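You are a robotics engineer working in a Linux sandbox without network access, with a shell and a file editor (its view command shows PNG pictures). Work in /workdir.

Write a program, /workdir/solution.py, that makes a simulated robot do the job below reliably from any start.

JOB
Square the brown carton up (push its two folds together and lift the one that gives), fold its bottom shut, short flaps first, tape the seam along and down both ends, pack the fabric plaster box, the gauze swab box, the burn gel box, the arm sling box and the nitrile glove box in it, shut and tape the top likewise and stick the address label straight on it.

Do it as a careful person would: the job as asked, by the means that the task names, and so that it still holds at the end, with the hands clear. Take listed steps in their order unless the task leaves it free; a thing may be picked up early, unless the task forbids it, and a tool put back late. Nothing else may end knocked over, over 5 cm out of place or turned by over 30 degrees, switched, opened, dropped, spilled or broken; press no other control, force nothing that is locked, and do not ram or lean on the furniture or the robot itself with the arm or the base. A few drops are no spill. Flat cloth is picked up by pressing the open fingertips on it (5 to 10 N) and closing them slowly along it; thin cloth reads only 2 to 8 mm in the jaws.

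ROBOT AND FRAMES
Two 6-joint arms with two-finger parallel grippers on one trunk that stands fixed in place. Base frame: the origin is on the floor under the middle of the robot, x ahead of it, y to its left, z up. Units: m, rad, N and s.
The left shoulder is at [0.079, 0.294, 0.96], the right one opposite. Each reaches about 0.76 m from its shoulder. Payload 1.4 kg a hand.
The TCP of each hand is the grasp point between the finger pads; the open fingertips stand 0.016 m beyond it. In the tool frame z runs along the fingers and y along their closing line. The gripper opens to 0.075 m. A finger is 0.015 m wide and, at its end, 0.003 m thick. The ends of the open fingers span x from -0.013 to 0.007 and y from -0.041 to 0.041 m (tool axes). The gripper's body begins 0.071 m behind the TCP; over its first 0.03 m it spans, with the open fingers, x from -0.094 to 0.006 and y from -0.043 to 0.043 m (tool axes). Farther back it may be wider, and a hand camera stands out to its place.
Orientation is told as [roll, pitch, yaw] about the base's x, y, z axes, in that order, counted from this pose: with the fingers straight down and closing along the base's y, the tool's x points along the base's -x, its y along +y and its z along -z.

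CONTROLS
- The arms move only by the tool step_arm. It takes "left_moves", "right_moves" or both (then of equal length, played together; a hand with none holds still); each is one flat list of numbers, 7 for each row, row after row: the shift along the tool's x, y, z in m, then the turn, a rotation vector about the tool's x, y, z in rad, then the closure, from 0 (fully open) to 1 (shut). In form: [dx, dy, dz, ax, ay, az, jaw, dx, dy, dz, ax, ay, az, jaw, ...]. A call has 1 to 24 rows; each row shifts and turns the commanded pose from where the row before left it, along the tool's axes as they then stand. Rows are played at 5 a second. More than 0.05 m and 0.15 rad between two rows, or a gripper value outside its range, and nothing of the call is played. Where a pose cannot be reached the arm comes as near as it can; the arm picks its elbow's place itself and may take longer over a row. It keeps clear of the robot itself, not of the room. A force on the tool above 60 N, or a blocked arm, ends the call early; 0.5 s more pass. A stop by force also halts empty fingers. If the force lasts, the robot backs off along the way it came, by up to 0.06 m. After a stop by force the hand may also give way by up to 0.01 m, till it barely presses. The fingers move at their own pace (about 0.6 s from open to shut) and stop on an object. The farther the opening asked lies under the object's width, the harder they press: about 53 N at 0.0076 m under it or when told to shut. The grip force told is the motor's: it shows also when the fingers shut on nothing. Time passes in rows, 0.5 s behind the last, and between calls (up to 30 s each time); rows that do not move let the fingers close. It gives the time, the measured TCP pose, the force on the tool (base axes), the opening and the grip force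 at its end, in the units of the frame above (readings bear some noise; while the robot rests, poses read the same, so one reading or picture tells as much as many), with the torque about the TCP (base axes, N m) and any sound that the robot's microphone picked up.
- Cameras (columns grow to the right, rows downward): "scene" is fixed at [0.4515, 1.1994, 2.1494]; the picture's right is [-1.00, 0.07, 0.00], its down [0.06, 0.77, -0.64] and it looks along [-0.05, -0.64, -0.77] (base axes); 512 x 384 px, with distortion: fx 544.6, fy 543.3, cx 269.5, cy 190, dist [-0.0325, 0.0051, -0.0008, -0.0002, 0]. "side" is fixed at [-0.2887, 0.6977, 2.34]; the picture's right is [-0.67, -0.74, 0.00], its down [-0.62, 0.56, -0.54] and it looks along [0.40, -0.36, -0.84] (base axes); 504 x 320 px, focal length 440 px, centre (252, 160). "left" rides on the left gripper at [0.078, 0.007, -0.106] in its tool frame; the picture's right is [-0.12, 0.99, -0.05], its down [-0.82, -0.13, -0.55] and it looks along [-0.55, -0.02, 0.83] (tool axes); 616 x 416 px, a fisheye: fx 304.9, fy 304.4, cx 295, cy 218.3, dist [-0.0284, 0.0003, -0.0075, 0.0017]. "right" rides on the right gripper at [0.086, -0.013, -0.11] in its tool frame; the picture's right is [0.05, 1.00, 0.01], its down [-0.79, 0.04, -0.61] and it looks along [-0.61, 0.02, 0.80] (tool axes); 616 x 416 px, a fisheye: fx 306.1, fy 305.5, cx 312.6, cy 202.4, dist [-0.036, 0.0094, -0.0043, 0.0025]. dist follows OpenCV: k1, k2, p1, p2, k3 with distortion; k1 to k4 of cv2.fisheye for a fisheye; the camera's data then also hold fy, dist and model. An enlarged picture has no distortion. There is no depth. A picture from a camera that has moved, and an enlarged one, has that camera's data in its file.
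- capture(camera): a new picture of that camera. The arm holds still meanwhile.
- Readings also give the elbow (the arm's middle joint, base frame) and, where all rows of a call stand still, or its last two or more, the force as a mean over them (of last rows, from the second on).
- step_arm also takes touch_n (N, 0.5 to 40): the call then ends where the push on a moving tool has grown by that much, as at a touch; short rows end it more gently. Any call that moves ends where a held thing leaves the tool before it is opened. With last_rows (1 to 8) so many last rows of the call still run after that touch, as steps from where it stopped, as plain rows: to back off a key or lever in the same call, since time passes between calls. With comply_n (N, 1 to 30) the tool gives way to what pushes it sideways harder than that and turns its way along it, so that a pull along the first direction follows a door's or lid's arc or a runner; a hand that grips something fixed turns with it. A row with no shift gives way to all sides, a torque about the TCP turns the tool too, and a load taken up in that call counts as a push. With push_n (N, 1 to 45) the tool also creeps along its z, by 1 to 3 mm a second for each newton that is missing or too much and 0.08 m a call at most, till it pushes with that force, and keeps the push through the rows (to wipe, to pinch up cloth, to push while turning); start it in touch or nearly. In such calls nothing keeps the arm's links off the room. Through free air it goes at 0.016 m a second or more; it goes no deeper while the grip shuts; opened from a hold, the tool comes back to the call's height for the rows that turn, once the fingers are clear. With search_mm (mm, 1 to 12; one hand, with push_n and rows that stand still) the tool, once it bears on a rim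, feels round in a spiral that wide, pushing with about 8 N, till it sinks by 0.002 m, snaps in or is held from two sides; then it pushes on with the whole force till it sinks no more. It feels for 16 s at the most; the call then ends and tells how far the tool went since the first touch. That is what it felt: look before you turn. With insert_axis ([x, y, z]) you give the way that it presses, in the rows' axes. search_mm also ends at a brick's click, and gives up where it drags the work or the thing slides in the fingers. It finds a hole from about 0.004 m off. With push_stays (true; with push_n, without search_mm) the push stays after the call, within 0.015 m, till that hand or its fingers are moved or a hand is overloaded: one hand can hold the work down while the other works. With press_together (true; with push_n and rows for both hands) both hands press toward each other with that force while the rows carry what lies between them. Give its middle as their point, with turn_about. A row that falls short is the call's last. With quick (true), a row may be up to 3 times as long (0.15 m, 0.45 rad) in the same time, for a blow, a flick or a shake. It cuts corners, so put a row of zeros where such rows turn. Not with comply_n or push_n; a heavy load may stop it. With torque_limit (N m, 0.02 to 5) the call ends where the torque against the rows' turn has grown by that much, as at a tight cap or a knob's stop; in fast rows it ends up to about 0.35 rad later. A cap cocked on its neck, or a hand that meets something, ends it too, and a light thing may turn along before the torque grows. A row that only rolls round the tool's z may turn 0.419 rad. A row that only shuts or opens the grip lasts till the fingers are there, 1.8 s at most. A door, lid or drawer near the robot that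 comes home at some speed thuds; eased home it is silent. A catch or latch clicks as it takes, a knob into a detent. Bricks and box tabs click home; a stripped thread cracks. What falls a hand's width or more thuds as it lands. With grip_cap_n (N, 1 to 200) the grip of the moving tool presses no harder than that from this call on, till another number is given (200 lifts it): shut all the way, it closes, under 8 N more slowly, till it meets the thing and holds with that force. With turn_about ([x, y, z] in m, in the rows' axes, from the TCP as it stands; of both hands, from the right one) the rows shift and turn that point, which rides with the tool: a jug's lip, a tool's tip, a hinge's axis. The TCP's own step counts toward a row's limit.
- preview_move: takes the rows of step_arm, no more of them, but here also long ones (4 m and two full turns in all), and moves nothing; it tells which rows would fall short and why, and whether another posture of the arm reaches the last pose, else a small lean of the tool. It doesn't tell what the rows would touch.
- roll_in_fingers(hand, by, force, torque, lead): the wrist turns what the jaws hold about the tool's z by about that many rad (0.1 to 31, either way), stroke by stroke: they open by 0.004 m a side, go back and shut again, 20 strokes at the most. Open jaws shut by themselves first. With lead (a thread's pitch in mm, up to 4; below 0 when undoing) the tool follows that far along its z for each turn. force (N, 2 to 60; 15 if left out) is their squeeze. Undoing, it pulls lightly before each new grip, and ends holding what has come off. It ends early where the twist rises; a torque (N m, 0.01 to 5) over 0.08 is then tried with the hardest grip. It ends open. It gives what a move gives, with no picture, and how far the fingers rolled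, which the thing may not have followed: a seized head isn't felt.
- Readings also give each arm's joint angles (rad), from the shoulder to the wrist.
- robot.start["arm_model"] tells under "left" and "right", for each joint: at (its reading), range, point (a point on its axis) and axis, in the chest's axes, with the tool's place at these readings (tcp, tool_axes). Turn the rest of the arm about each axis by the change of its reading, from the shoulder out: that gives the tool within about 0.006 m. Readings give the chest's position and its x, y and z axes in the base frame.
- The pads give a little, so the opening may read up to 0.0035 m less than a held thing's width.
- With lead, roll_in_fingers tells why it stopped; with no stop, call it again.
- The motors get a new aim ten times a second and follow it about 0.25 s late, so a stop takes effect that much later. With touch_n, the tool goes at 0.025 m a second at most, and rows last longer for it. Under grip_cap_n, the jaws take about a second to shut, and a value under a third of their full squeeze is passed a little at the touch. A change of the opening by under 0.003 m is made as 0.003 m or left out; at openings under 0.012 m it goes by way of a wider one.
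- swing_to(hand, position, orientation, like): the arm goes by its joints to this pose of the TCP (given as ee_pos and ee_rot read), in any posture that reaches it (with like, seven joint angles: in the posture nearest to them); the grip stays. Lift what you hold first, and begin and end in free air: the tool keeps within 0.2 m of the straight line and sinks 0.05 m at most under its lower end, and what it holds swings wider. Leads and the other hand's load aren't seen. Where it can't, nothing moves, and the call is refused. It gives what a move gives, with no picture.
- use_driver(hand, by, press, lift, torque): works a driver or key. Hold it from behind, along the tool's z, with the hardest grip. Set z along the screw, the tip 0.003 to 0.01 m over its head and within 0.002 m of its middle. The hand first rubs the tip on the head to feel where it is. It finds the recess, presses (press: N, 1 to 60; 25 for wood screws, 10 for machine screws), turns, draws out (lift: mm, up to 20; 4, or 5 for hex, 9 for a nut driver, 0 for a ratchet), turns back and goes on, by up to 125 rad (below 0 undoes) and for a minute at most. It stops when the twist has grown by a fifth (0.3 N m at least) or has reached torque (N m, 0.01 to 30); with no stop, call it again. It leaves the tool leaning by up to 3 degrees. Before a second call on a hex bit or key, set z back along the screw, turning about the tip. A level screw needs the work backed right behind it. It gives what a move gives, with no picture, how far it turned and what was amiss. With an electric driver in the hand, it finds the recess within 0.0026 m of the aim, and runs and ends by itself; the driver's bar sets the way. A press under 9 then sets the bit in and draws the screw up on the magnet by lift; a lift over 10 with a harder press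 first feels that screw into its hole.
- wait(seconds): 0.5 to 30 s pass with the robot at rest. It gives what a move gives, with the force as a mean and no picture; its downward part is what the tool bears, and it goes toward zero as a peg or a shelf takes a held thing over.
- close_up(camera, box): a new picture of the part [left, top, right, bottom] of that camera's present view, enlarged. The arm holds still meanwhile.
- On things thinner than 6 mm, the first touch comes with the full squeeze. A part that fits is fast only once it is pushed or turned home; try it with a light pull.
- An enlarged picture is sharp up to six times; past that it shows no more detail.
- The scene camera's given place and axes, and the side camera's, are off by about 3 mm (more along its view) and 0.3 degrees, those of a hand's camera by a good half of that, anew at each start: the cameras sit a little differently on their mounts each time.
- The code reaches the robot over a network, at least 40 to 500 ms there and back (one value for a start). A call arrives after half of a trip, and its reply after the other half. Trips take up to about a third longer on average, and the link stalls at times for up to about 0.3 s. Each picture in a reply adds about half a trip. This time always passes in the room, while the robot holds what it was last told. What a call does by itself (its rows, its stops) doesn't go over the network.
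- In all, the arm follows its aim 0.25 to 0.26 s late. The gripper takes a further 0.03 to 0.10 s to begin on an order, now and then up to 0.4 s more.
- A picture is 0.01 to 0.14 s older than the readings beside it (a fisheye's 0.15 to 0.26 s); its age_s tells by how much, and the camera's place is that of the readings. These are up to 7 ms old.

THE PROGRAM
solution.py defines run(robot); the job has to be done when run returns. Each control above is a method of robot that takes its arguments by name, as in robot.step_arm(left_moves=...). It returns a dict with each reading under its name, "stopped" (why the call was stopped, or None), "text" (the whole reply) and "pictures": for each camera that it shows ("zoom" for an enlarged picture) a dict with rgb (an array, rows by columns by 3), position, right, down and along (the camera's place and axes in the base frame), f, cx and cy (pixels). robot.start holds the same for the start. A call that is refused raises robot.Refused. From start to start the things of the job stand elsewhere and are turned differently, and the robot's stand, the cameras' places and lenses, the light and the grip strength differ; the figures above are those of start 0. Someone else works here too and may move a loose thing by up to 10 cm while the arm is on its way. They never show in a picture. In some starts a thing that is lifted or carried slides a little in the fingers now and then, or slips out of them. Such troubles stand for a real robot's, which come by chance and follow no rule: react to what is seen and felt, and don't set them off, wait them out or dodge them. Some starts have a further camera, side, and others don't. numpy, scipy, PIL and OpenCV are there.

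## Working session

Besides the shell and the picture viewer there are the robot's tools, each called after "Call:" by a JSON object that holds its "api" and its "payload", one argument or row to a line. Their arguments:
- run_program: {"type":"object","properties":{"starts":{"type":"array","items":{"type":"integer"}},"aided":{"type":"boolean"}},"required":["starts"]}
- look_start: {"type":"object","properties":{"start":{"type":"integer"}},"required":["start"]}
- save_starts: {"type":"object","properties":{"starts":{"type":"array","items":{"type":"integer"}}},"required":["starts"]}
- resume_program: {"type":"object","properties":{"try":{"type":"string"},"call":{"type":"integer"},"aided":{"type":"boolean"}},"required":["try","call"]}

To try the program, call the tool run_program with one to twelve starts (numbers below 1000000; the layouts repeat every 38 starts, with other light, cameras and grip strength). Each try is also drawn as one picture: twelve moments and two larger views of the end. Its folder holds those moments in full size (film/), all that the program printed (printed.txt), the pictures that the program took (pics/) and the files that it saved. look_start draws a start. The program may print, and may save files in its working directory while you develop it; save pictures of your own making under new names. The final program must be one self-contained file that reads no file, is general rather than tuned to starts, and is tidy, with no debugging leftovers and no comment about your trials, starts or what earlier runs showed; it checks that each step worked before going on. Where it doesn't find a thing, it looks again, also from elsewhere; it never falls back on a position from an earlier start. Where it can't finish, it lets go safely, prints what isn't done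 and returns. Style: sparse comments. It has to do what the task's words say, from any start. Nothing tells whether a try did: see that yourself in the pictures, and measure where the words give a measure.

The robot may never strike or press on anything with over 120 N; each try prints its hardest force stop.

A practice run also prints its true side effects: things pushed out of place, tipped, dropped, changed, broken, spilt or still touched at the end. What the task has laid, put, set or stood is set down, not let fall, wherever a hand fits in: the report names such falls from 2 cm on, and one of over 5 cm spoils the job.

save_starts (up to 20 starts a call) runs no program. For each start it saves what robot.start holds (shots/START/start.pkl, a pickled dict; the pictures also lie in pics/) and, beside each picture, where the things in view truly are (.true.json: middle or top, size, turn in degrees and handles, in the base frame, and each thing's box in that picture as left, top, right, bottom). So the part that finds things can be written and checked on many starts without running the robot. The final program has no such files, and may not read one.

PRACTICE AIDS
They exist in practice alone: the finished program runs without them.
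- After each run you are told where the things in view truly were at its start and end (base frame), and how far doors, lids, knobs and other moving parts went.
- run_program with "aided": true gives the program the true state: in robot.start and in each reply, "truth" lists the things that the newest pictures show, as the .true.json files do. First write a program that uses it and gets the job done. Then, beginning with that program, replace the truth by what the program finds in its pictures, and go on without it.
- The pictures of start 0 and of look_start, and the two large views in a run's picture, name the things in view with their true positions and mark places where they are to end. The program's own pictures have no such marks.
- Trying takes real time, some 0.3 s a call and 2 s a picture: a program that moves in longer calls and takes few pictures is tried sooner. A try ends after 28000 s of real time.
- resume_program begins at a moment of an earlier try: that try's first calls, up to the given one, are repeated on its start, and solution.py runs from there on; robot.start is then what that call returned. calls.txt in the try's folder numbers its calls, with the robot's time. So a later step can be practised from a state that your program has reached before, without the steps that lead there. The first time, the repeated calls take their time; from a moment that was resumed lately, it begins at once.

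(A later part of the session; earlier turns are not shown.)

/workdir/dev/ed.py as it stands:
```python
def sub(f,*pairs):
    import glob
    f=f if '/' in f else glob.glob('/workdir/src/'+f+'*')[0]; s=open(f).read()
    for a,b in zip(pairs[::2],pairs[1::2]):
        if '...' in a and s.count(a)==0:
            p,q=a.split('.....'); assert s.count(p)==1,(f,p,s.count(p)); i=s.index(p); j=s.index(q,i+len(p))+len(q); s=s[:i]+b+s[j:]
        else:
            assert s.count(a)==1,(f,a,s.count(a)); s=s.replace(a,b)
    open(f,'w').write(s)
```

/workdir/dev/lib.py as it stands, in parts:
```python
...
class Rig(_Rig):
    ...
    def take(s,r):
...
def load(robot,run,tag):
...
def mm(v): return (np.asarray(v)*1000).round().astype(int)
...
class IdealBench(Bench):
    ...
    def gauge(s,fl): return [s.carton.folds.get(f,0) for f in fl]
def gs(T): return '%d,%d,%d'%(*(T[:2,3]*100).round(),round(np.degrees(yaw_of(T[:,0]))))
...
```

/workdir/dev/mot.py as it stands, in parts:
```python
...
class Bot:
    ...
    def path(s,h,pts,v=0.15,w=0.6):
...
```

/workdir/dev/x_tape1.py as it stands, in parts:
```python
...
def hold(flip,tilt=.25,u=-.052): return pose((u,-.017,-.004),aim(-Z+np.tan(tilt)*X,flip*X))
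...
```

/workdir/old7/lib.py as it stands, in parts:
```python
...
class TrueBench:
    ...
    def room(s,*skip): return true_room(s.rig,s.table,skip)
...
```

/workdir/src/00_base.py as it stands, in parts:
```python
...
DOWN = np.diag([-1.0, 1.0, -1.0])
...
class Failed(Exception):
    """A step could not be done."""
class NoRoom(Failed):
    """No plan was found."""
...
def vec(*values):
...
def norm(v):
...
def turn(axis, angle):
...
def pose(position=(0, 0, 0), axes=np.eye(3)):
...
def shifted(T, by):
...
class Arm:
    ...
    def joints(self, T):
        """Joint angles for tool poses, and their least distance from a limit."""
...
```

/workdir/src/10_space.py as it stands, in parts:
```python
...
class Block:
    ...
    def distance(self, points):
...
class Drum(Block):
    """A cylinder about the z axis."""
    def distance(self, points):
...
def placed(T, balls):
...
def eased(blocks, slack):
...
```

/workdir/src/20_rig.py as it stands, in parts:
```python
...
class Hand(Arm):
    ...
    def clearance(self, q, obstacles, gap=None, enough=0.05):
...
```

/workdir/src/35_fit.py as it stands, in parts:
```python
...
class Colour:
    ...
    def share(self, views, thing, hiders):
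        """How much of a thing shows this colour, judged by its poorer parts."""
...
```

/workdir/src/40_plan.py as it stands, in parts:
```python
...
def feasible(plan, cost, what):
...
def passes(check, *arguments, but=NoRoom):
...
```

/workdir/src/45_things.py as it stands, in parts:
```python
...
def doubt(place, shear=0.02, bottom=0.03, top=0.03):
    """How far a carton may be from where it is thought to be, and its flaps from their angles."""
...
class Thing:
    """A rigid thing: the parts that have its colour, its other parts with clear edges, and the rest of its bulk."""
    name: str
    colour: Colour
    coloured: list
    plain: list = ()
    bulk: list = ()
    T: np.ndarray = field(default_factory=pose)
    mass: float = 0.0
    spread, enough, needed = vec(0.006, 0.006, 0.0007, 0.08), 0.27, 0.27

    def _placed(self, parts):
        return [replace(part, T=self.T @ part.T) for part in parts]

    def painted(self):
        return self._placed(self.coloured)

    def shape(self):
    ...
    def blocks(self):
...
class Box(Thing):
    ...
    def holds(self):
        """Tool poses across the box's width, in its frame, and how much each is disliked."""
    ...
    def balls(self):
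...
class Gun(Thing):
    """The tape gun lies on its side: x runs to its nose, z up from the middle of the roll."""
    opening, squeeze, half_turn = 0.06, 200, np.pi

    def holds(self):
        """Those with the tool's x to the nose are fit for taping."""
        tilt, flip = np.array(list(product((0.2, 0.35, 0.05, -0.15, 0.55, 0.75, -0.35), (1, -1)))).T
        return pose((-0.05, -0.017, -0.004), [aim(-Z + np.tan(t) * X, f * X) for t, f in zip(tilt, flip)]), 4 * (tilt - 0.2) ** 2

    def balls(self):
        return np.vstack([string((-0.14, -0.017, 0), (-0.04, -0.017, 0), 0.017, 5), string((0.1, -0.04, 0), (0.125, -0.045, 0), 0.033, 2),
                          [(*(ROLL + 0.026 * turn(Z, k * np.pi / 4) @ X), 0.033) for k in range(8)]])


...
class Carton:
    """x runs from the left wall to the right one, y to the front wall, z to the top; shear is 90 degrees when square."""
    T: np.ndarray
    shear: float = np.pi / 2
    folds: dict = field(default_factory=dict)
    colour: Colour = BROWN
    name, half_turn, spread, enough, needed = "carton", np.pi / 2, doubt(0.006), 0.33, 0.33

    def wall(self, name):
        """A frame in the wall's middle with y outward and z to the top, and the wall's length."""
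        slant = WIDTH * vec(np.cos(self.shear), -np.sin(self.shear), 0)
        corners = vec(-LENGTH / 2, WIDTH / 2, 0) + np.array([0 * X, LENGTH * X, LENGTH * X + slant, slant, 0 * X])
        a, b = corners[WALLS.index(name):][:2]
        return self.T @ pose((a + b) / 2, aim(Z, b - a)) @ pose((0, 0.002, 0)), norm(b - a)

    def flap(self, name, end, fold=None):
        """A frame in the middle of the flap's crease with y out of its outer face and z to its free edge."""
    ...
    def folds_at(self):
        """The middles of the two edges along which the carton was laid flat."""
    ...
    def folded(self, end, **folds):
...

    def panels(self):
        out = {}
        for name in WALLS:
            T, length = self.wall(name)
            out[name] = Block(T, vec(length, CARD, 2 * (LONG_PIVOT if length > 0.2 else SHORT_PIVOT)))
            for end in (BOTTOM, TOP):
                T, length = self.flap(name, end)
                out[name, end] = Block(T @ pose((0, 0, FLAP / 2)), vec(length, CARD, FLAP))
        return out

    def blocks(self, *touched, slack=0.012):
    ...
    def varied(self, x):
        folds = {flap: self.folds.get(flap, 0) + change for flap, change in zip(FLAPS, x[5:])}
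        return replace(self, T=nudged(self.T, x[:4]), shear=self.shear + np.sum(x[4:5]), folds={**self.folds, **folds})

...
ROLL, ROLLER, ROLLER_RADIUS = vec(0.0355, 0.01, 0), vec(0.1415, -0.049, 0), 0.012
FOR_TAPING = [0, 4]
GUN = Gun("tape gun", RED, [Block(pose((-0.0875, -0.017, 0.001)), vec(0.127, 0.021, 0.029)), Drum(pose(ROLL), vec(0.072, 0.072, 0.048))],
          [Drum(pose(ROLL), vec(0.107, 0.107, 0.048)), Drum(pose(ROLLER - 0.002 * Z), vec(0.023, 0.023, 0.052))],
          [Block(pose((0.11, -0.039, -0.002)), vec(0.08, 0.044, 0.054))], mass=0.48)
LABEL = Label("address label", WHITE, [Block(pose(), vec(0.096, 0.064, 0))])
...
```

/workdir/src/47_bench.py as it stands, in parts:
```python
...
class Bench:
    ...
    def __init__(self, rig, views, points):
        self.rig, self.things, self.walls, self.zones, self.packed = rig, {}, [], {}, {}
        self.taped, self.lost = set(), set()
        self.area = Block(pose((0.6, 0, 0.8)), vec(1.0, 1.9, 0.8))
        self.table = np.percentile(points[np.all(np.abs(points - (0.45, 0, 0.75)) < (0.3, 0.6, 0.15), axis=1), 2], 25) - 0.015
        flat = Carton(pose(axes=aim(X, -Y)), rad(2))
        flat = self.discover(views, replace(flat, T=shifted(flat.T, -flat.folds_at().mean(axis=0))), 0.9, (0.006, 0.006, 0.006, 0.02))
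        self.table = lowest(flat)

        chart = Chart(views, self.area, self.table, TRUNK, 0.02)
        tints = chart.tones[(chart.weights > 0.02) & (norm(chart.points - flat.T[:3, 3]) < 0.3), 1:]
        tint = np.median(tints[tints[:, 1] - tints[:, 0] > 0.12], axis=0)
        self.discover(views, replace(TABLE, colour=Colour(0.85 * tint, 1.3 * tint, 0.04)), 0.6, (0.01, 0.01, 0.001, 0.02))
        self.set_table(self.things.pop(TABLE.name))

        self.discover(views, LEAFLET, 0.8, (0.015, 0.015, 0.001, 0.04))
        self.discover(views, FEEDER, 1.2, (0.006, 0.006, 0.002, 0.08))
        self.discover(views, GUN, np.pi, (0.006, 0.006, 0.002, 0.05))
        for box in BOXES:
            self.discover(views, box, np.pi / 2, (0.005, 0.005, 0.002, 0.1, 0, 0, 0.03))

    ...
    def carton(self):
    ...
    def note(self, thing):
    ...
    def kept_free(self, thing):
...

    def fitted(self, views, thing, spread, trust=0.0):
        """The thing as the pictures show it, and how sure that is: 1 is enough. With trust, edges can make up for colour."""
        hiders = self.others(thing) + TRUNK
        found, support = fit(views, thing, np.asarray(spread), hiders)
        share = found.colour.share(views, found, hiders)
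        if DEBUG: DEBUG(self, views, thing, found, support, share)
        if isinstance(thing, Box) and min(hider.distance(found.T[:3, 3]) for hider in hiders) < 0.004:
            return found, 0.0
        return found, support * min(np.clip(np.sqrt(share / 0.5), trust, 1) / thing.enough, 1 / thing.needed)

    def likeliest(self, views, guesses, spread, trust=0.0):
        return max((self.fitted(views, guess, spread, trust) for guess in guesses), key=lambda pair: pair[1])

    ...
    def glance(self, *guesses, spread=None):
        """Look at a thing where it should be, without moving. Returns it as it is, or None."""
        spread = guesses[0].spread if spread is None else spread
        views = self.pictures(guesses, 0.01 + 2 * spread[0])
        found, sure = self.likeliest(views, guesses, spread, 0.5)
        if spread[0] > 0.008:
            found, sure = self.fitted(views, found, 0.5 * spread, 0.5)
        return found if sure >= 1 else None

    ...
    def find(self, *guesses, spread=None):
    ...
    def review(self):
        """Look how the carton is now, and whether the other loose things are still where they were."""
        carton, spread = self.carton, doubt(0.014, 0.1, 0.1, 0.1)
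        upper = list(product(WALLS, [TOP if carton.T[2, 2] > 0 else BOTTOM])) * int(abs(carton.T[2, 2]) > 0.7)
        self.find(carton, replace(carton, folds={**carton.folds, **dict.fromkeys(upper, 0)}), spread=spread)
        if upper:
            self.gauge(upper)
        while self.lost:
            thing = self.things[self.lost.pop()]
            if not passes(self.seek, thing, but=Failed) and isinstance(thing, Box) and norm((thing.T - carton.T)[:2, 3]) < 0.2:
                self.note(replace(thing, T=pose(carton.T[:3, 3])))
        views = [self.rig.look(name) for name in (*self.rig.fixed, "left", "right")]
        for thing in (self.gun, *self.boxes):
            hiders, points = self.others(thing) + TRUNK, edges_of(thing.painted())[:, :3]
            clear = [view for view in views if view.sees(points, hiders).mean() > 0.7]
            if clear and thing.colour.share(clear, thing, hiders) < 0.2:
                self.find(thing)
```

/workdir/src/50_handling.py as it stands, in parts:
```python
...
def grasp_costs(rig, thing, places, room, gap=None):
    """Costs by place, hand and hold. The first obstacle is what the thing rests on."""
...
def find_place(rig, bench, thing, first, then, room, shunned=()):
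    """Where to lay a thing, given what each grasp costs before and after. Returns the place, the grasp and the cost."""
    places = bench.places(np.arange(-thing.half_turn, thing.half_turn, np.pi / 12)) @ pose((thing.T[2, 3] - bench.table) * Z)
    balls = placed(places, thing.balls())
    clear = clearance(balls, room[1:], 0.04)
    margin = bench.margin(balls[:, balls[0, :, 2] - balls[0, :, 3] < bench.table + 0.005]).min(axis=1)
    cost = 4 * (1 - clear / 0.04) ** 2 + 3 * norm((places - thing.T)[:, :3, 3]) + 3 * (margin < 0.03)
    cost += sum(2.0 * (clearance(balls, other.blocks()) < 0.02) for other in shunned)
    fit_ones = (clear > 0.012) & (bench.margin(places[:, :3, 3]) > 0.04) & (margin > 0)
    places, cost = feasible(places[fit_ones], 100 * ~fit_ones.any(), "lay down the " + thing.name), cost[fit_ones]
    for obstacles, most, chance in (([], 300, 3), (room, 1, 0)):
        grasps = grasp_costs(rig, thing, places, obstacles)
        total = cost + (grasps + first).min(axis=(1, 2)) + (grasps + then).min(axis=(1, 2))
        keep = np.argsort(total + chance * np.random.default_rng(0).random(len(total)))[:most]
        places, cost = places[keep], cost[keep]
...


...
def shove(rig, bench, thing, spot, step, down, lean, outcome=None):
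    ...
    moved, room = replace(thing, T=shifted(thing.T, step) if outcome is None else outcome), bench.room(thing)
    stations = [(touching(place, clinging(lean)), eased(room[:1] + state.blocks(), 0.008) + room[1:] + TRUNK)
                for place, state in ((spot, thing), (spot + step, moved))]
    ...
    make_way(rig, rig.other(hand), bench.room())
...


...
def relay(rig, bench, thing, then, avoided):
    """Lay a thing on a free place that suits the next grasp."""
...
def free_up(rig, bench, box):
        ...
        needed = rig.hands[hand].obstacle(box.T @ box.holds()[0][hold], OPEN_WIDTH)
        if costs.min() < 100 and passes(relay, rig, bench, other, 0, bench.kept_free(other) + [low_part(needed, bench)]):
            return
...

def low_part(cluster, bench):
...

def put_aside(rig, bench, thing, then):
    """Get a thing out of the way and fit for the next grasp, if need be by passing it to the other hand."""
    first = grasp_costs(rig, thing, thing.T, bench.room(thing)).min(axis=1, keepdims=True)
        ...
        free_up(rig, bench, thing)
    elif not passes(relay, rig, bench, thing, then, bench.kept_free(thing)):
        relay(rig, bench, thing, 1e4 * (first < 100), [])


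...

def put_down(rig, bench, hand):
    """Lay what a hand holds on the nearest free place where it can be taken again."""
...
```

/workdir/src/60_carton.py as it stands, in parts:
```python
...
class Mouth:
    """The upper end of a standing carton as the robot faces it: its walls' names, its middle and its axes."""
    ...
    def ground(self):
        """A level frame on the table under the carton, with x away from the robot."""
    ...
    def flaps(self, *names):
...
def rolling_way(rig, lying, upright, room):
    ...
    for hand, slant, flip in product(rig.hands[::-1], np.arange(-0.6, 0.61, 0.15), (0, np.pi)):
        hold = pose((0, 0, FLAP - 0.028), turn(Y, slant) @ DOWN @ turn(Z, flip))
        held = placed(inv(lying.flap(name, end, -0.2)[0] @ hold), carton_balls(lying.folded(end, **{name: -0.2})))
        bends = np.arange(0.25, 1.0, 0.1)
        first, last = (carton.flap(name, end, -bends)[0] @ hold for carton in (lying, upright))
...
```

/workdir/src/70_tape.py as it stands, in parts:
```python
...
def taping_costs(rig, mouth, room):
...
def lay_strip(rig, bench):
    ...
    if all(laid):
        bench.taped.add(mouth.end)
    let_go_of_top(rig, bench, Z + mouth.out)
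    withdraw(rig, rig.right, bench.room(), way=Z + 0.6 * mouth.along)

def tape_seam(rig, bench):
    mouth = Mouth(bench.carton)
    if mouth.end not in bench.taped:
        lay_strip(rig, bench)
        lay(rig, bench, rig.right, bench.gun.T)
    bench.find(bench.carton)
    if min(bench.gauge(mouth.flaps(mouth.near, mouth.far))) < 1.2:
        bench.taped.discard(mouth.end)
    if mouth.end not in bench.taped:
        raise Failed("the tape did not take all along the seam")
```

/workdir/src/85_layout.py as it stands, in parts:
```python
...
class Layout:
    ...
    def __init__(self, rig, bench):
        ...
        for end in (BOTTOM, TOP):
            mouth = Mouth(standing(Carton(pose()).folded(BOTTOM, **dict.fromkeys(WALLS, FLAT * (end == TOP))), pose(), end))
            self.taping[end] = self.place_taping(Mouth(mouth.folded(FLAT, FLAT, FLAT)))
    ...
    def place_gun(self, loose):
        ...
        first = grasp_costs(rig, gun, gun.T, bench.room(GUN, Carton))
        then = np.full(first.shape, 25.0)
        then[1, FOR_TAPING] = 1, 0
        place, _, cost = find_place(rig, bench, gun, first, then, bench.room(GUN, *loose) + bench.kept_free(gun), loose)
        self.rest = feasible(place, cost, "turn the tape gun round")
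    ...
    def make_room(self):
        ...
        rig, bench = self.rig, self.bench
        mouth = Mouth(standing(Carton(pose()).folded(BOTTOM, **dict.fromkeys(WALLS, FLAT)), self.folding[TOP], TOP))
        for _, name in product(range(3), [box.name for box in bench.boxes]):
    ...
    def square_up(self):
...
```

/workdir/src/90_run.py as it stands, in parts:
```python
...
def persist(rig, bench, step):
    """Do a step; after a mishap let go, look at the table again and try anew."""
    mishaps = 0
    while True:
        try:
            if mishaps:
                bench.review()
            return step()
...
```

```bash
cd /workdir && sed -n '1p;/^== 1 /,/^== 2/p' runs/112_start94/log.txt | cut -c1-170; dev/who 112_start94 338 358 110;  python3 dev/up.py view/a.png 1 3 runs/112_start94/s_*_scene.png; cat > dev/t1.py <<'E'
from lib import *
b,w,lay=load(None,'112_start94','7')
np.set_printoptions(precision=1,suppress=True,linewidth=200)
costs=taping_costs(b,Mouth(w.carton),w.room(Carton,GUN)); print(costs[1].clip(0,999))
print(grasp_costs(b,w.gun,w.gun.T,w.room(GUN)).clip(0,999), gs(w.gun.T), gs(Mouth(w.carton).ground()))
print(grasp_costs(b,w.gun,w.gun.T,w.room(GUN,Carton)).clip(0,999))
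print(grasp_costs(b,w.gun,lay.rest,w.room(GUN,Carton)).clip(0,999))
E
dev/py t1.py; cat src/40_plan.py
```

```text
layout 43,7,45 44,8,70 48,-5,45 48,-5,55 64,-30,15
== 1 lay the tape gun ready call 118 t=198 real 498 cpu 81
124 SEE tape gu confirm:177<take:42 sile 64/71 d -1,1,0/-1 ERR [-5  0 -1]/0 tilt0
135 SEE tape gu see_held:193<lay:71 siscle 64/65 d -1,1,-1/-1 ERR [-5  0 -1]/-1 tilt1
== 2 square the carton call 144 t=243 real 543 cpu 82
339 travel:149 r[574 -341 839] g59.8 F[-0.1 0. 0.4] e[0 1 -1]
340 reach:181 r[597 -340 770] g59.8 F[0.2 0.1 -0.2] e[2 -1 0]
341 reach:182 r[600 -340 771] g59.8 F[-0.3 0.2 0.4] e[-1 -1 -1]
342 take:44 r[601 -340 772] g25.8 F[-0.5 0.2 0.6] e[-2 -1 -1]
343 take:45 r[601 -340 772] g21.8 F[-0.4 0.1 0.5] e[-2 -1 -1]
344 take:49 r[597 -340 779] g21.8 F[0.2 0.2 -1.2] e[2 -1 7]
345 withdraw:187 r[589 -335 816] g21.8 F[0.5 -0.1 -1.2] e[6 1 5]
346 take:52 r[592 -335 831] g21.8 F[0.7 -0.2 -1.5] e[3 0 5]
347 travel:149 r[337 -104 804] g21.8 F[-0.3 0.3 -0.5] e[5 1 3]
348 travel:149 r[338 -104 809] g21.8 F[-0.3 0.2 -0.3] e[4 1 2]
349 reach:181 r[340 -104 776] g21.8 F[-0.1 0. 1. ] e[3 1 0]
350 reach:182 r[341 -105 776] g21.8 F[-0.3 -0.3 1.9] e[1 2 0]
351 reach:182 r[343 -103 776] g21.8 F[-0.5 -0.2 2.3] e[-1 0 -1]
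352 set_down:63 r[343 -103 776] g21.8 F[-1.4 -0.7 5.3] e[0 0 -4]
353 set_down:63 r[342 -103 776] g21.8 F[-2.4 -1.2 8.4] e[0 0 -8]
354 set_down:65 r[344 -103 777] g21.8 F[-0.6 -0.4 2.4] e[-2 -1 -1]
355 lay:75 r[344 -102 777] g51.9 F[-0.7 -0.4 2.5] e[-2 -1 -1]
356 lay:75 r[344 -102 777] g51.9 F[-0.7 -0.4 2.5] e[-2 -1 -1]
357 withdraw:187 r[338 -102 836] g51.9 F[-0.2 -0.1 0.3] e[1 1 0]
[  1.7 999.  999.  999.    0.4 999.  999.  999.  999.  999.  999.  999.  999.  999. ]
[[999.  999.  999.  999.  999.  999.  999.  999.  999.  999.  999.  999.  999.  999. ]
 [999.    1.4 999.    0.2 999.  999.  999.  999.  999.    0.5 999.    1.2 999.  999. ]] 64,-30,15 44,8,70
[[999.  999.  999.  999.  999.  999.  999.  999.  999.  999.  999.  999.  999.  999. ]
 [999.    1.4 999.    0.2 999.  999.  999.  999.  999.    0.5 999.    1.2 999.  999. ]]
[[999.  999.  999.  999.  999.  999.  999.  999.  999.  999.  999.  999.  999.  999. ]
 [999.    1.4 999.    0.2 999.  999.  999.  999.  999.    0.5 999.    1.2 999.  999. ]]


# ---------------------------------------------------------------- planning

TRUNK = [Block(pose((-0.07, 0, 0.86)), (0.44, 0.9, 0.1)), Block(pose((-0.07, 0, 0.45)), (0.36, 0.36, 0.8)),
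         Block(pose((-0.044, 0.01, 1.3)), (0.08, 0.09, 0.8))]


def all_axes(step=0.22):
    """Tool axes spread evenly over the directions from straight down to a little above level."""
    out = []
    for tilt in np.arange(0, 1.75, step):
        for bearing in np.linspace(0, 2 * np.pi, max(1, round(2 * np.pi * np.sin(tilt) / step)), endpoint=False):
            lean = turn(turn(Z, bearing) @ Y, -tilt) @ DOWN
            out += list(lean @ turn(Z, np.arange(20) * np.pi / 10))
    return np.array(out)


ANY_AXES = all_axes()


def facing(direction, within):
    return ANY_AXES[ANY_AXES[:, :, 2] @ unit(direction) > np.cos(within)]


def clinging(lean):
    """Tool axes whose fingertips do not slip on a level face, as the fingers' smooth front edges do."""
    axes = facing(-Z, lean)
    return axes[np.abs(axes[:, 2, 0]) < 0.5]


def touching(place, axes, point=TIP):
    """Tool poses that bring a point of the tool to a place."""
    return pose(place, axes) @ pose(-np.asarray(point))


def pinches(places, closing, step=0.12):
    """Tool poses at the places that close along a direction."""
    axes = aim(closing, vec(0.31, 0.47, 0.83))[:, [1, 2, 0]] @ turn(Y, np.arange(0, 2 * np.pi, step))
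    axes = np.vstack([axes, axes @ turn(Z, np.pi)])
    return pose(np.reshape(places, (-1, 1, 3)), axes).reshape(-1, 4, 4)


def unease(hand, T, obstacles, gap, room=0.015):
    """Cost of tool poses for being near joint limits or obstacles; over 100 where they cannot be taken."""
    if T.size > 16 * 6000 and len(T) > 1:
        return np.concatenate([unease(hand, part, obstacles, gap, room) for part in np.array_split(T, 2)])
    q, margin = hand.joints(T)
    cost = np.where(margin > 0.05, 0.03 / np.maximum(margin, 0.05) ** 1.5 + 0.05 * norm(q[..., 4:]) ** 2, 1e4)
    usable = cost < 100
    if obstacles and usable.any():
        clear = hand.clearance(q[usable], obstacles, gap, room)
        cost[usable] += 4 * (1 - clear / room) ** 2 + 100 * (clear < 0)
    return cost


def best_way(hand, stations, gap, liking=0.0, room=0.015, steady=3.0):
    """One pose from each station's (poses, obstacles), turning little between them. Returns the poses and their cost."""
    total, trail, last = None, [], None
    for T, obstacles in stations:
        if not len(T):
            return [], np.inf
        cost = unease(hand, T, obstacles, gap, room) + liking
        keep = np.argsort(cost)[:400]
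        T, cost = T[keep], cost[keep]
        if last is None:
            total, back = cost, None
        else:
            turning = cdist(T[:, :3, :3].reshape(-1, 9), last[:, :3, :3].reshape(-1, 9)) / np.sqrt(2)
            through = total + steady * turning * (1 + 3 * turning)
            total, back = cost + through.min(axis=1), through.argmin(axis=1)
        trail.append((T, back))
        last = T
    k, way = total.argmin(), []
    for T, back in trail[::-1]:
        way.append(T[k])
        k = None if back is None else back[k]
    return way[::-1], total.min()


def feasible(plan, cost, what):
    if cost >= 100:
        raise NoRoom("there is no room to " + what)
    return plan


def passes(check, *arguments, but=NoRoom):
    try:
        check(*arguments)
    except but:
        return False
    return True


def route(hand, start, end, obstacles, room=0.025):
    """Joint angles along a free way from start to end, or None."""
    weights = vec(0.45, 0.4, 0.35, 0.25, 0.2, 0.1)
    at_ends = np.minimum(hand.clearance(np.array([start, end]), obstacles) - 0.002, room)

    def free(q):
        needed = np.minimum((at_ends + 0.15 * cdist(q * weights, [start * weights, end * weights])).min(axis=1), room)
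        return hand.clearance(q, obstacles) >= needed

    def line(a, b):
        return np.linspace(a, b, int(norm((b - a) * weights) / 0.012) + 2)

    if free(line(start, end)).all():
        return line(start, end)
    random = np.random.default_rng(0)
    backed = [hand.joints(shifted(T, up * Z) @ pose((0, 0, -back))) for T in hand.tool([start, end])
              for up, back in product((0, 0.03, 0.07, 0.14), (0, 0.03, 0.07, 0.12))]
    for count, spread in ((150, 0.3), (500, 0.55), (1200, 0.8)):
        nodes = start + random.uniform(-0.15, 1.15, (count, 1)).clip(0, 1) * (end - start)
        nodes += random.normal(0, spread, (count, 6)) * random.uniform(0.2, 1, (count, 1))
        nodes = np.vstack([nodes.clip(LOW + 0.1, HIGH - 0.1)] + [q.clip(LOW + 0.05, HIGH - 0.05) for q, _ in backed])
        nodes = np.vstack([start, end, nodes[free(nodes) & (norm(hand.joints(hand.tool(nodes))[0] - nodes) < 1e-3)]])
        length = cdist(nodes * weights, nodes * weights) + 0.01
        checked = set()
        for _ in range(2 * count):
            far, before = dijkstra(length, indices=1, return_predecessors=True)
            if np.isinf(far[0]):
                break
            path = [0]
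            while path[-1] != 1:
                path.append(before[path[-1]])
            for a, b in zip(path, path[1:]):
                if (a, b) not in checked and not free(line(nodes[a], nodes[b])).all():
                    length[a, b] = length[b, a] = 0
                    break
                checked.add((a, b))
            else:
                return np.vstack([line(nodes[a], nodes[b]) for a, b in zip(path, path[1:])])
    return None


def travel(rig, hand, T, obstacles, gap=None):
    """Take a hand through free air to a pose."""
    if gap is not None and abs(gap - hand.goal.gap) > 0.002:
        rig.grip(hand, gap)
    obstacles = [*obstacles, *TRUNK, rig.other(hand).obstacle()]
    for room in (0.025, 0.04, 0.05):
        way = route(hand, np.clip(hand.joints(hand.goal.T)[0], LOW, HIGH), hand.joints(T)[0], obstacles, room)
        if way is None:
            break
        hand.trim = np.zeros(6)
        if hand.adrift:
            rig.swing(hand, hand.goal.T)
        try:
            rig.go(hand, *hand.tool(way[:0:-3][::-1]), speed=0.15 if hand.thing else 0.22, spin=0.7)
        except Balked:
            continue
        if hand.adrift:
            rig.swing(hand, T)
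        return
    raise NoRoom("the %s arm finds no free way" % hand.name)


def way_out(hand, T, obstacles, gap=None, way=None, room=0.028):
    """Poses that lead from this one into free air, about backwards or about in a given direction."""
    leans = np.array([(0, 0, 1)] + [(r * np.cos(a), r * np.sin(a), 1) for r in (0.35, 0.9) for a in np.arange(8) * np.pi / 4])
    steps = 0.012 * leans @ aim(-T[:3, 2] if way is None else way, vec(0.31, 0.47, 0.83)).T
    poses, clear = [T], [-1.0]
    while clear[-1] < room and len(poses) < 20:
        wanted = shifted(poses[-1], steps)
        q = hand.joints(wanted)[0].clip(LOW + 0.04, HIGH - 0.04)
        free = hand.clearance(q, obstacles, gap, room)
        k = np.argmax(free - 0.004 * norm(leans[:, :2]) - 3 * norm((hand.tool(q) - wanted)[:, :3, 3]))
        poses.append(hand.tool(q[k]))
        clear.append(free[k])
    return poses[:np.argmax(clear) + 1]


def hover(rig, hand, T, obstacles, gap=None, way=None):
    """Travel to where the way out of a pose ends. Returns the way in."""
    poses = way_out(hand, T, [*obstacles, *TRUNK], gap, way)
    travel(rig, hand, poses[-1], obstacles, gap)
    return poses[-2::-1]


def reach(rig, hand, T, obstacles, gap=None, way=None):
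    rig.go(hand, *hover(rig, hand, T, obstacles, gap, way), speed=0.07)
    rig.settle(hand, 0.002)


def withdraw(rig, hand, obstacles, way=None):
    hand.trim = np.zeros(6)
    rig.go(hand, *way_out(hand, hand.goal.T, [*obstacles, *TRUNK], None, way)[1:], speed=0.085)


def make_way(rig, hand, obstacles):
    if norm((hand.goal.T - hand.park)[:3, 3]) > 0.01:
        travel(rig, hand, hand.park, obstacles)
```

View /workdir/view/a.png

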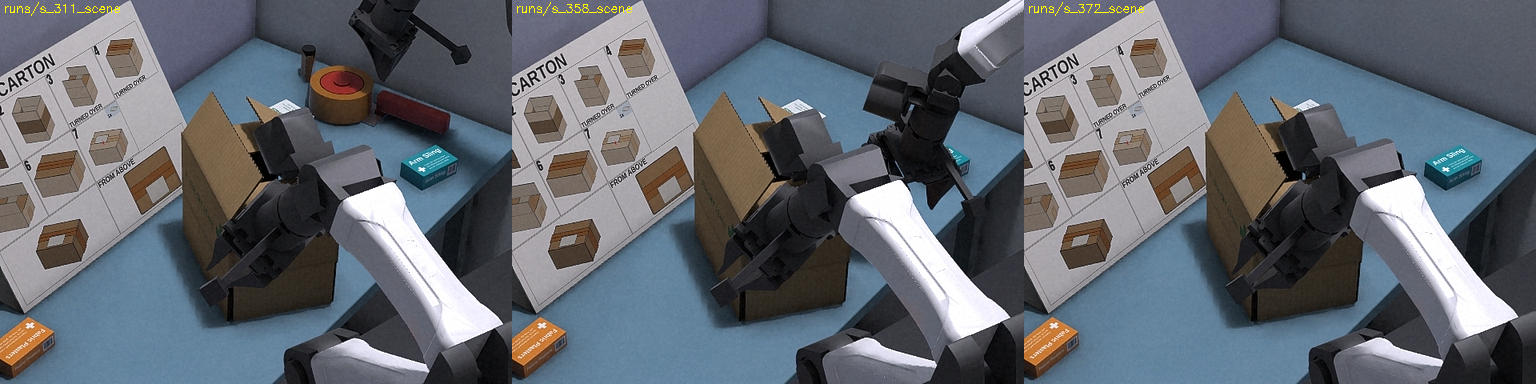

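```bash
cd /workdir && sed -n 92,122p src/55_square.py; cat > dev/t1.py <<'E'
from lib import *
import lib
b,w,lay=load(None,'112_start85','2')
def reach(rig,h,T,obs,gap=None,way=None):
    for dz in (0,-0.025):
        q=h.joints(shifted(T,dz*Z))[0]; B=h.balls(q,0)
        for t in TRUNK:
            d=t.distance(B[:,:3])-B[:,3]; k=d.argmin(); print(dz,k,len(B),mm(d[k]),mm(B[k]),end=' | ')
        print(q.round(2),T[:3,2].round(2),T[:3,0].round(2))
    raise SystemExit
lib.reach=reach
print(gs(w.carton.T), mm(w.carton.folds_at()), b.right.offset.round(3), b.right.shift, b.right.base)
lay.square_up()
E
dev/py t1.py; grep -h "robot's body" runs/*/log.txt | sed 's/row [0-9]*//g; s/short by.*//' | awk '{print $3,$4}' | sed 's/:[0-9]*//g' | sort | uniq -c | sort -rn | head -20
```

```text
    rig.go(left, left.goal.T)
    withdraw(rig, left, room + replace(last, shear=rad(135)).blocks(), way=0.3 * Z - along)
    rig.go(right, bent(rad(125), 4), bent(most, 5), speed=0.04, rest=12)
    rig.go(right, bent(rad(120), 1.5), bent(rad(105), 1), bent(rad(90), 0), speed=0.04)
    withdraw(rig, right, bench.room(), way=Z + along)
    stand_clear(rig, bench)
    bench.find(bench.carton, *stages[-3::-1], spread=doubt(0.012, 0.12))


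def shift_flat(rig, bench, goal):
    """Push the flat carton along and across, to a place."""
    for axis, half in ((0, (LENGTH + WIDTH) / 2), (2, LONG_PIVOT + FLAP)):
        carton = bench.carton
        step = carton.T[:3, axis] * ((goal - carton.T[:3, 3]) @ carton.T[:3, axis])
        if norm(step) > 0.015:
            spot = carton.folds_at().mean(axis=0) - (half + 0.012) * unit(step)
            overhangs = bench.margin(spot) < 0.01
            shove(rig, bench, carton, vec(*spot[:2], bench.table + 0.004 * overhangs), step + 0.008 * unit(step), 2 * (not overhangs), 0.5)


def square(rig, bench):
    force, most = 14.0, rad(136)
    for _ in range(5):
        if bench.carton.shear > rad(82):
            return
        push_folds(rig, bench, force, most)
        if bench.carton.shear > rad(68):
            most = min(most + 1.2 * (FLAT - bench.carton.shear), rad(155))
        else:
            force += 3
    raise Failed("the carton does not stay square")
34,3,-85 [[ 329  138  751]
 [ 363 -230  756]] [ 0.013  0.004 -0.01   0.051  0.047 -0.031] [ 0.007  0.002 -0.002] [ 0.068 -0.298  0.958]
0 82 113 10 [175  34 872  15] | 0 82 113 54 [175  34 872  15] | 0 104 113 94 [ 125 -115 1214   58] | [ 1.12  0.44  2.1   0.6  -0.   -0.45] [ 0.  0. -1.] [ 0. -1.  0.]
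-0.025 82 113 10 [175  34 847  15] | -0.025 82 113 50 [175  34 847  15] | -0.025 104 113 94 [ 133  -99 1201   58] | [ 1.12  0.51  2.12  0.51 -0.   -0.45] [ 0.  0. -1.] [ 0. -1.  0.]
      5 reach<shove<shift_flat right
      3 shove<shift_flat<square_up right
      1 withdraw<let_go right
      1 travel<hover<stand_up right
      1 travel<hover<reach right
      1 reach<clasp<slide left
```

```bash
cd /workdir && cat > /tmp/e.py <<'E'
import sys; sys.path.insert(0,'dev')
from ed import sub
sub('45', "Drum(pose(ROLL), vec(0.072, 0.072, 0.048))]", "Drum(pose(ROLL + 0.006 * Z), vec(0.072, 0.072, 0.036))]",
 "    colour: Colour = BROWN\n", "    colour: Colour = BROWN\n    taped: frozenset = frozenset()\n",
 "for flap, change in zip(FLAPS, x[5:])}", "for flap, change in zip(FLAPS, x[5:]) if flap[1] not in self.taped}",
 "    def panels(self):", """    def sealed(self, end):
        return replace(self.folded(end, **dict.fromkeys(WALLS, FLAT)), taped=self.taped | {end})

    def panels(self):""",
 "    spread, enough, needed = vec(0.006, 0.006, 0.0007, 0.08), 0.27, 0.27", "    spread, enough, needed, ample = vec(0.006, 0.006, 0.0007, 0.08), 0.27, 0.27, 0.54",
 """    opening, squeeze, half_turn = 0.06, 200, np.pi
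""", """    opening, squeeze, half_turn, ample = 0.06, 200, np.pi, 0.4
""",
 """name, half_turn, spread, enough, needed = "carton", np.pi / 2, doubt(0.006), 0.33, 0.33""", """name, half_turn, spread, enough, needed, ample = "carton", np.pi / 2, doubt(0.006), 0.33, 0.33, 0.45""")
sub('47', "        self.taped, self.lost = set(), set()\n", "        self.lost = set()\n",
 '''    def fitted(self, views, thing, spread, trust=0.0):
        """The thing as the pictures show it, and how sure that is: 1 is enough. With trust, edges can make up for colour."""''',
 '''    def fitted(self, views, thing, spread, expected=False):
        """The thing as the pictures show it, and how sure that is: 1 is enough. Where it is expected, its colour counts less."""''',
 "        share = found.colour.share(views, found, hiders)\n", "        share = max(found.colour.share(some, found, hiders) for some in [views] + expected * [[view] for view in views])\n",
 "        return found, support * min(np.clip(np.sqrt(share / 0.5), trust, 1) / thing.enough, 1 / thing.needed)",
 "        return found, support * np.clip(np.sqrt(share / 0.5) / thing.enough, expected / thing.ample, 1 / thing.needed)",
 """    def likeliest(self, views, guesses, spread, trust=0.0):
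        return max((self.fitted(views, guess, spread, trust)""", """    def likeliest(self, views, guesses, spread, expected=False):
        return max((self.fitted(views, guess, spread, expected)""",
 "self.likeliest(views, guesses, spread, 0.5)", "self.likeliest(views, guesses, spread, True)",
 "self.fitted(views, found, 0.5 * spread, 0.5)", "self.fitted(views, found, 0.5 * spread, True)",
 """        upper = list(product(WALLS, [TOP if carton.T[2, 2] > 0 else BOTTOM])) * int(abs(carton.T[2, 2]) > 0.7)
""", """        upper = [(name, end) for name, end in FLAPS if end * carton.T[2, 2] > 0.7 and end not in carton.taped]
""")
sub('70', "        bench.taped.add(mouth.end)\n", "        bench.note(mouth.carton.sealed(mouth.end))\n",
 "def tape_seam(rig, bench):.....did not take all along the seam\")", '''def tape_seam(rig, bench):
    mouth = Mouth(bench.carton)
    if mouth.end not in bench.carton.taped:
        lay_strip(rig, bench)
        put_back(rig, bench, rig.right, TAPING_GRASPS)
    carton = bench.find(bench.carton)
    if min(bench.gauge(mouth.flaps(mouth.near, mouth.far))) < 1.1:
        carton = replace(bench.carton, taped=carton.taped - {mouth.end})
    if mouth.end not in bench.note(carton).taped:
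        raise Failed("the tape did not take all along the seam")''')
sub('45', "FOR_TAPING = [0, 4]\n", "FOR_TAPING = [0, 4]\nTAPING_GRASPS = np.full((2, 14), 25.0)\nTAPING_GRASPS[1, FOR_TAPING] = 1, 0\n")
sub('85', """        then = np.full(first.shape, 25.0)
        then[1, FOR_TAPING] = 1, 0
        place, _, cost = find_place(rig, bench, gun, first, then,""", "        place, _, cost = find_place(rig, bench, gun, first, TAPING_GRASPS,",
 "Carton(pose()).folded(BOTTOM, **dict.fromkeys(WALLS, FLAT * (end == TOP)))", "Carton(pose()).sealed(BOTTOM) if end == TOP else Carton(pose())",
 "Carton(pose()).folded(BOTTOM, **dict.fromkeys(WALLS, FLAT))", "Carton(pose()).sealed(BOTTOM)")
sub('50', 'def relay(rig, bench, thing, then, avoided):.....thing.name)), place)', '''def relay(rig, bench, thing, *options):
    """Lay a thing on a free place. Each option tells the next grasp's costs and what else to avoid; the first that can be had counts."""
    first = grasp_costs(rig, thing, thing.T, bench.room(thing))
    for then, avoided in options:
        place, grasp, cost = find_place(rig, bench, thing, first, then, bench.room(thing) + avoided)
        if cost < 100:
            return lay(rig, bench, take(rig, bench, thing, grasp), place)
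    raise NoRoom("there is no room to move the " + thing.name)''',
 """    places, cost = feasible(places[fit_ones], 100 * ~fit_ones.any(), "lay down the " + thing.name), cost[fit_ones]
""", """    if not fit_ones.any():
        return thing.T, None, np.inf
    places, cost = places[fit_ones], cost[fit_ones]
""",
 "passes(relay, rig, bench, other, 0, bench.kept_free(other) + [low_part(needed, bench)])", "passes(relay, rig, bench, other, (0, bench.kept_free(other) + [low_part(needed, bench)]))",
 "def put_aside(rig, bench, thing, then):", "def put_aside(rig, bench, thing, then, briefly=False):",
 """    elif not passes(relay, rig, bench, thing, then, bench.kept_free(thing)):
        relay(rig, bench, thing, 1e4 * (first < 100), [])
""", """    else:
        relay(rig, bench, thing, (then, bench.kept_free(thing)), *briefly * [(then, [])], (1e4 * (first < 100), []))
""",
 "        put_aside(rig, bench, thing, then)\n    raise", "        put_aside(rig, bench, thing, then, True)\n    raise",
 'def put_down(rig, bench, hand):.....else thing.T)', '''def put_back(rig, bench, hand, then=0):
    """Lay what a hand holds where it came from or, if it is in the way there, on the nearest free place."""
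    thing, room = hand.thing, bench.room() + bench.kept_free(hand.thing)
    first = np.full((2, len(thing.holds()[0])), 1e4)
    first[rig.hands.index(hand), norm((thing.holds()[0] - hand.hold).reshape(-1, 16)).argmin()] = 0
    if clearance(placed(thing.T[None], thing.balls()), room[1:])[0] < 0:
        place, _, cost = find_place(rig, bench, thing, first, then, room)
        if cost < 100:
            return lay(rig, bench, hand, place)
    return lay(rig, bench, hand, thing.T)''',
 "            put_down(rig, bench, hand)", "            put_back(rig, bench, hand)",
 "eased(room[:1] + state.blocks(), 0.008) + room[1:] + TRUNK)", "eased(room[:1] + state.blocks(), 0.008) + room[1:] + eased(TRUNK, -0.012))")
sub('60', "        hold = pose((0, 0, FLAP - 0.028), turn(Y, slant) @ DOWN @ turn(Z, flip))\n",
"""        hold = pose((0, 0, FLAP - 0.028), turn(Y, slant) @ DOWN @ turn(Z, flip))
        hold[2, 3] += 0.09 * max(hold[2, 0] - 0.25, 0)  # the flap's corner has to stay out of the fingers' roots
""")
sub('90', """    while True:
        try:
""", """    while True:
        TRUNK[:] = eased(TRUNK, -0.006 * balks)
        try:
""", "    mishaps = 0\n", "    mishaps = balks = 0\n", """else 1
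""", """else 1
            balks += isinstance(trouble, Balked)
""")
E
python3 /tmp/e.py; grep -n "\.taped\|put_down" src/* dev/*.py | cut -c1-120; cat dev/t_dry.py | head -40; grep -n "def explain" -A8 dev/lib.py; grep -n "class Failed" -A16 src/00_base.py
```

```text
src/45_things.py:154:        return replace(self.folded(end, **dict.fromkeys(WALLS, FLAT)), taped=self.taped | {end})
src/45_things.py:172:        folds = {flap: self.folds.get(flap, 0) + change for flap, change in zip(FLAPS, x[5:]) if fl
src/47_bench.py:200:        upper = [(name, end) for name, end in FLAPS if end * carton.T[2, 2] > 0.7 and end not in car
src/70_tape.py:194:    if mouth.end not in bench.carton.taped:
src/70_tape.py:199:        carton = replace(bench.carton, taped=carton.taped - {mouth.end})
src/70_tape.py:200:    if mouth.end not in bench.note(carton).taped:
dev/lib.py:185:        s.things={}; s.zones={}; s.packed={}; s.taped=set(); s.table=d['table']; s.set_table(replace(TABL
from lib import *
def g(T): return '%d,%d,%d'%(*(T[:2,3]*100).round(),round(np.degrees(yaw_of(T[:,0]))))
def dry(st,upto=99,J=None):
    w=IdealBench(st,J); b=w.rig; t0=time.time(); NOTES.clear(); out=''; words='layout'; lay_=None
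    try:
        bring_within_reach(b,w); lay_=Layout(b,w); out=' '.join(g(T) for T in (lay_.folding[-1],lay_.taping[-1],lay_.folding[1],lay_.taping[1],lay_.rest))
        for k,(words,step) in enumerate(steps_of(b,w,lay_)[:upto]):
            pickle.dump((b,w,lay_,k),open(f'/tmp/dry_{st}.pkl','wb')); step()
        res='OK'; out=''
    except Failed as e: res='FAIL %s: %s @%s'%(words,str(e).replace('there is no room to ','NR '),where(e))+(' '+tried())*('choose_ground' in where(e))
    print(st,out,res,b.n,'%ds'%(time.time()-t0),*sorted(set(n.split('<')[0]+n[-9:] for n in NOTES))[:3],flush=True)
if __name__=='__main__':
    from multiprocessing import Pool
    with Pool(int(os.environ.get("P",2)),maxtasksperchild=1) as p: p.starmap(dry,[(st,int(sys.argv[2]) if len(sys.argv)>2 else 99) for st in eval(sys.argv[1])],1)
220:def explain():
221-    _bw=globals()['best_way']
222-    def bw(h,st,gap,*a,**k):
223-        way,c=_bw(h,st,gap,*a,**k)
224-        if c>100:
225-            bad=[i for i,T in enumerate(way) if unease(h,T[None],st[i][1],gap)[0]>100]; print(callers(),round(c),'stations',bad,'of',len(st),[len(s[0]) for s in st] if not way else '','nobs',len(st[0][1]))
226-            if bad: why(h,[way[i] for i in bad[-2:]],[st[i][1] for i in bad[-2:]],gap)
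227-        return way,c
228-    globals()['best_way']=bw
21:class Failed(Exception):
22-    """A step could not be done."""
23-
24-
25-class NoRoom(Failed):
26-    """No plan was found."""
27-
28-
29-class Balked(Failed):
30-    """The robot cut a move short to keep clear of itself."""
31-
32-
33-class Moved(Failed):
34-    """A thing has been moved while the hand was on its way to it."""
35-
36-
37-# ---------------------------------------------------------------- geometry
```

```bash
cd /workdir && cat > dev/rips.py <<'E'
import sys,re,glob,os
for d in sorted(sum((glob.glob('/workdir/runs/'+p) for p in sys.argv[1:]),[])):
    if not os.path.exists(d+'/who.txt'): continue
    who={int(l.split()[0]):l for l in open(d+'/who.txt')}
    out=''
    for l in open(d+'/log.txt'):
        m=re.match(r'(\d+) roll (\d) (\w+) (\d+) calls off (.*)',l)
        if m:
            n,f,ok,c=int(m[1]),m[2],m[3],int(m[4])
            out+=('\n%-13s'%os.path.basename(d) if f=='0' else '')+' '+''.join('R' if 'rip' in who.get(k,'').split('[')[0].replace('strip','') else 'h' if 'hover' in who.get(k,'') else '.' for k in range(n-c+1,n+1))+'!'*(ok=='False')
    if out: print(out.strip('\n'))
E
python3 dev/rips.py '08*' '09*' '112*'
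```

```text
083_start30   ........ .......... ................... ........
083_start30   ........ .......... ................... ........Traceback (most recent call last):
  File "/workdir/dev/rips.py", line 6, in <module>
    for l in open(d+'/log.txt'):
             ~~~~^^^^^^^^^^^^^^
FileNotFoundError: [Errno 2] No such file or directory: '/workdir/runs/085_start30/log.txt'
```

```bash
cd /workdir && sed -i "s/if not os.path.exists(d+'\/who.txt')/if not (os.path.exists(d+'\/who.txt') and os.path.exists(d+'\/log.txt'))/" dev/rips.py; python3 dev/rips.py '08[4-9]*' '09*' '112*'
```

```text
087_start38   R.R..R.. R.R.R..R.. .R.R.R.R.R.R..R..R. R.......................!
087_start45   R....R.. R..R.R.R.. .R.R.R.R.R.R..R..R. R..R..R.
087_start57   R.R..R.. R..R.R.R.. .R.R.R..R.R.R.R..R. R.R...R.
087_start71   R.R..R.. R.R.R..R.. .R.R.R.R.R.R..R..R.
087_start71   R.R..R.. R..RR..R.. .R.R.R.R.R.R..R..R. R..R..R.
087_start71   R.R..R.. R..R.R..R. .R.R.R..R.R.R.R...R
091_start38   R.R..R.. R..R.R.R.. .R.R.R.R.R.R..R..R.
096_start109  R.R.R... R..R.R.R.. .R.R.R.R..R.R.R..R.
096_start45   RR...R.. R..R.R.R.. .R.R.R.R..R.R.R..R. R.......................!
096_start45   RR...R.. R..R.R.R.. .R.R.R.R..RR..R..R.
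096_start45   RR...R.. R..R.R.R.. .R.R.R.R.R.R..R..R.
096_start76   R.R.R... R..R.R.R.. .R.R.R.R.R.R.R...R. R.R....R
096_start76   R.R..R.. R..R.R..R. ..RR.R..RR.R..R..R. R.R..R..
096_start76   R.R...R. R..R.R.R.. ..RR.R..R.R.R..R..R R.R...R.
096_start76   R.R..R.. R..R.R..R. ..R.RR.R..R.R.R..R. R.R...R.
096_start98   ......................! ..................! ..................!
096_start98   ......................! ..................! ..................!
096_start98   ......................!
098_start44   R.R..R.. R.R..R.R.. .R.R.RR..R.R.R..R.. R..R.R.
098_start56   R.R..R.. R.hhhhR..R.R.. .R.R.R.R.R.R.R..R.. R..R..R
098_start73   RR...R.. R.R.R..R.. .R.R.R.R.R.R.R..R.. R..R..R
112_start111  RR..R..R ..R.R.R..R ..R.R.R.R..R.R..R.. R..R.R.
112_start111  RR...R.R ...R.R.R.. .R.R.R.R.R..R.R..R. R..R..R
112_start78   RR..R..R ..R.R.R..R ..R.R.R..R.R.R..R.. R..R..R
112_start78   RhhhhRR.R..R ..R.R.R....h...........! .R.R.R.R.R.R.R...R. R.R..R.
112_start80   RR...R.. R.R..R.R.. .R.R.R.R.R.R..R..R. R.R..R.
112_start82   RR...R.. ..R..RR....h....hhhh.......! .R.R.R.RR..R.R..R.. R.R..R.
112_start82   R.R..R.R ..R.R..R.. .R.R.R.R.R.R.R..R.. R.R...R
112_start82   ......................!
112_start87   R...R.R.hhRh Rh.h.hRh.hhhhR...R
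112_start87   RR..R..R ..R.R.R..R
```

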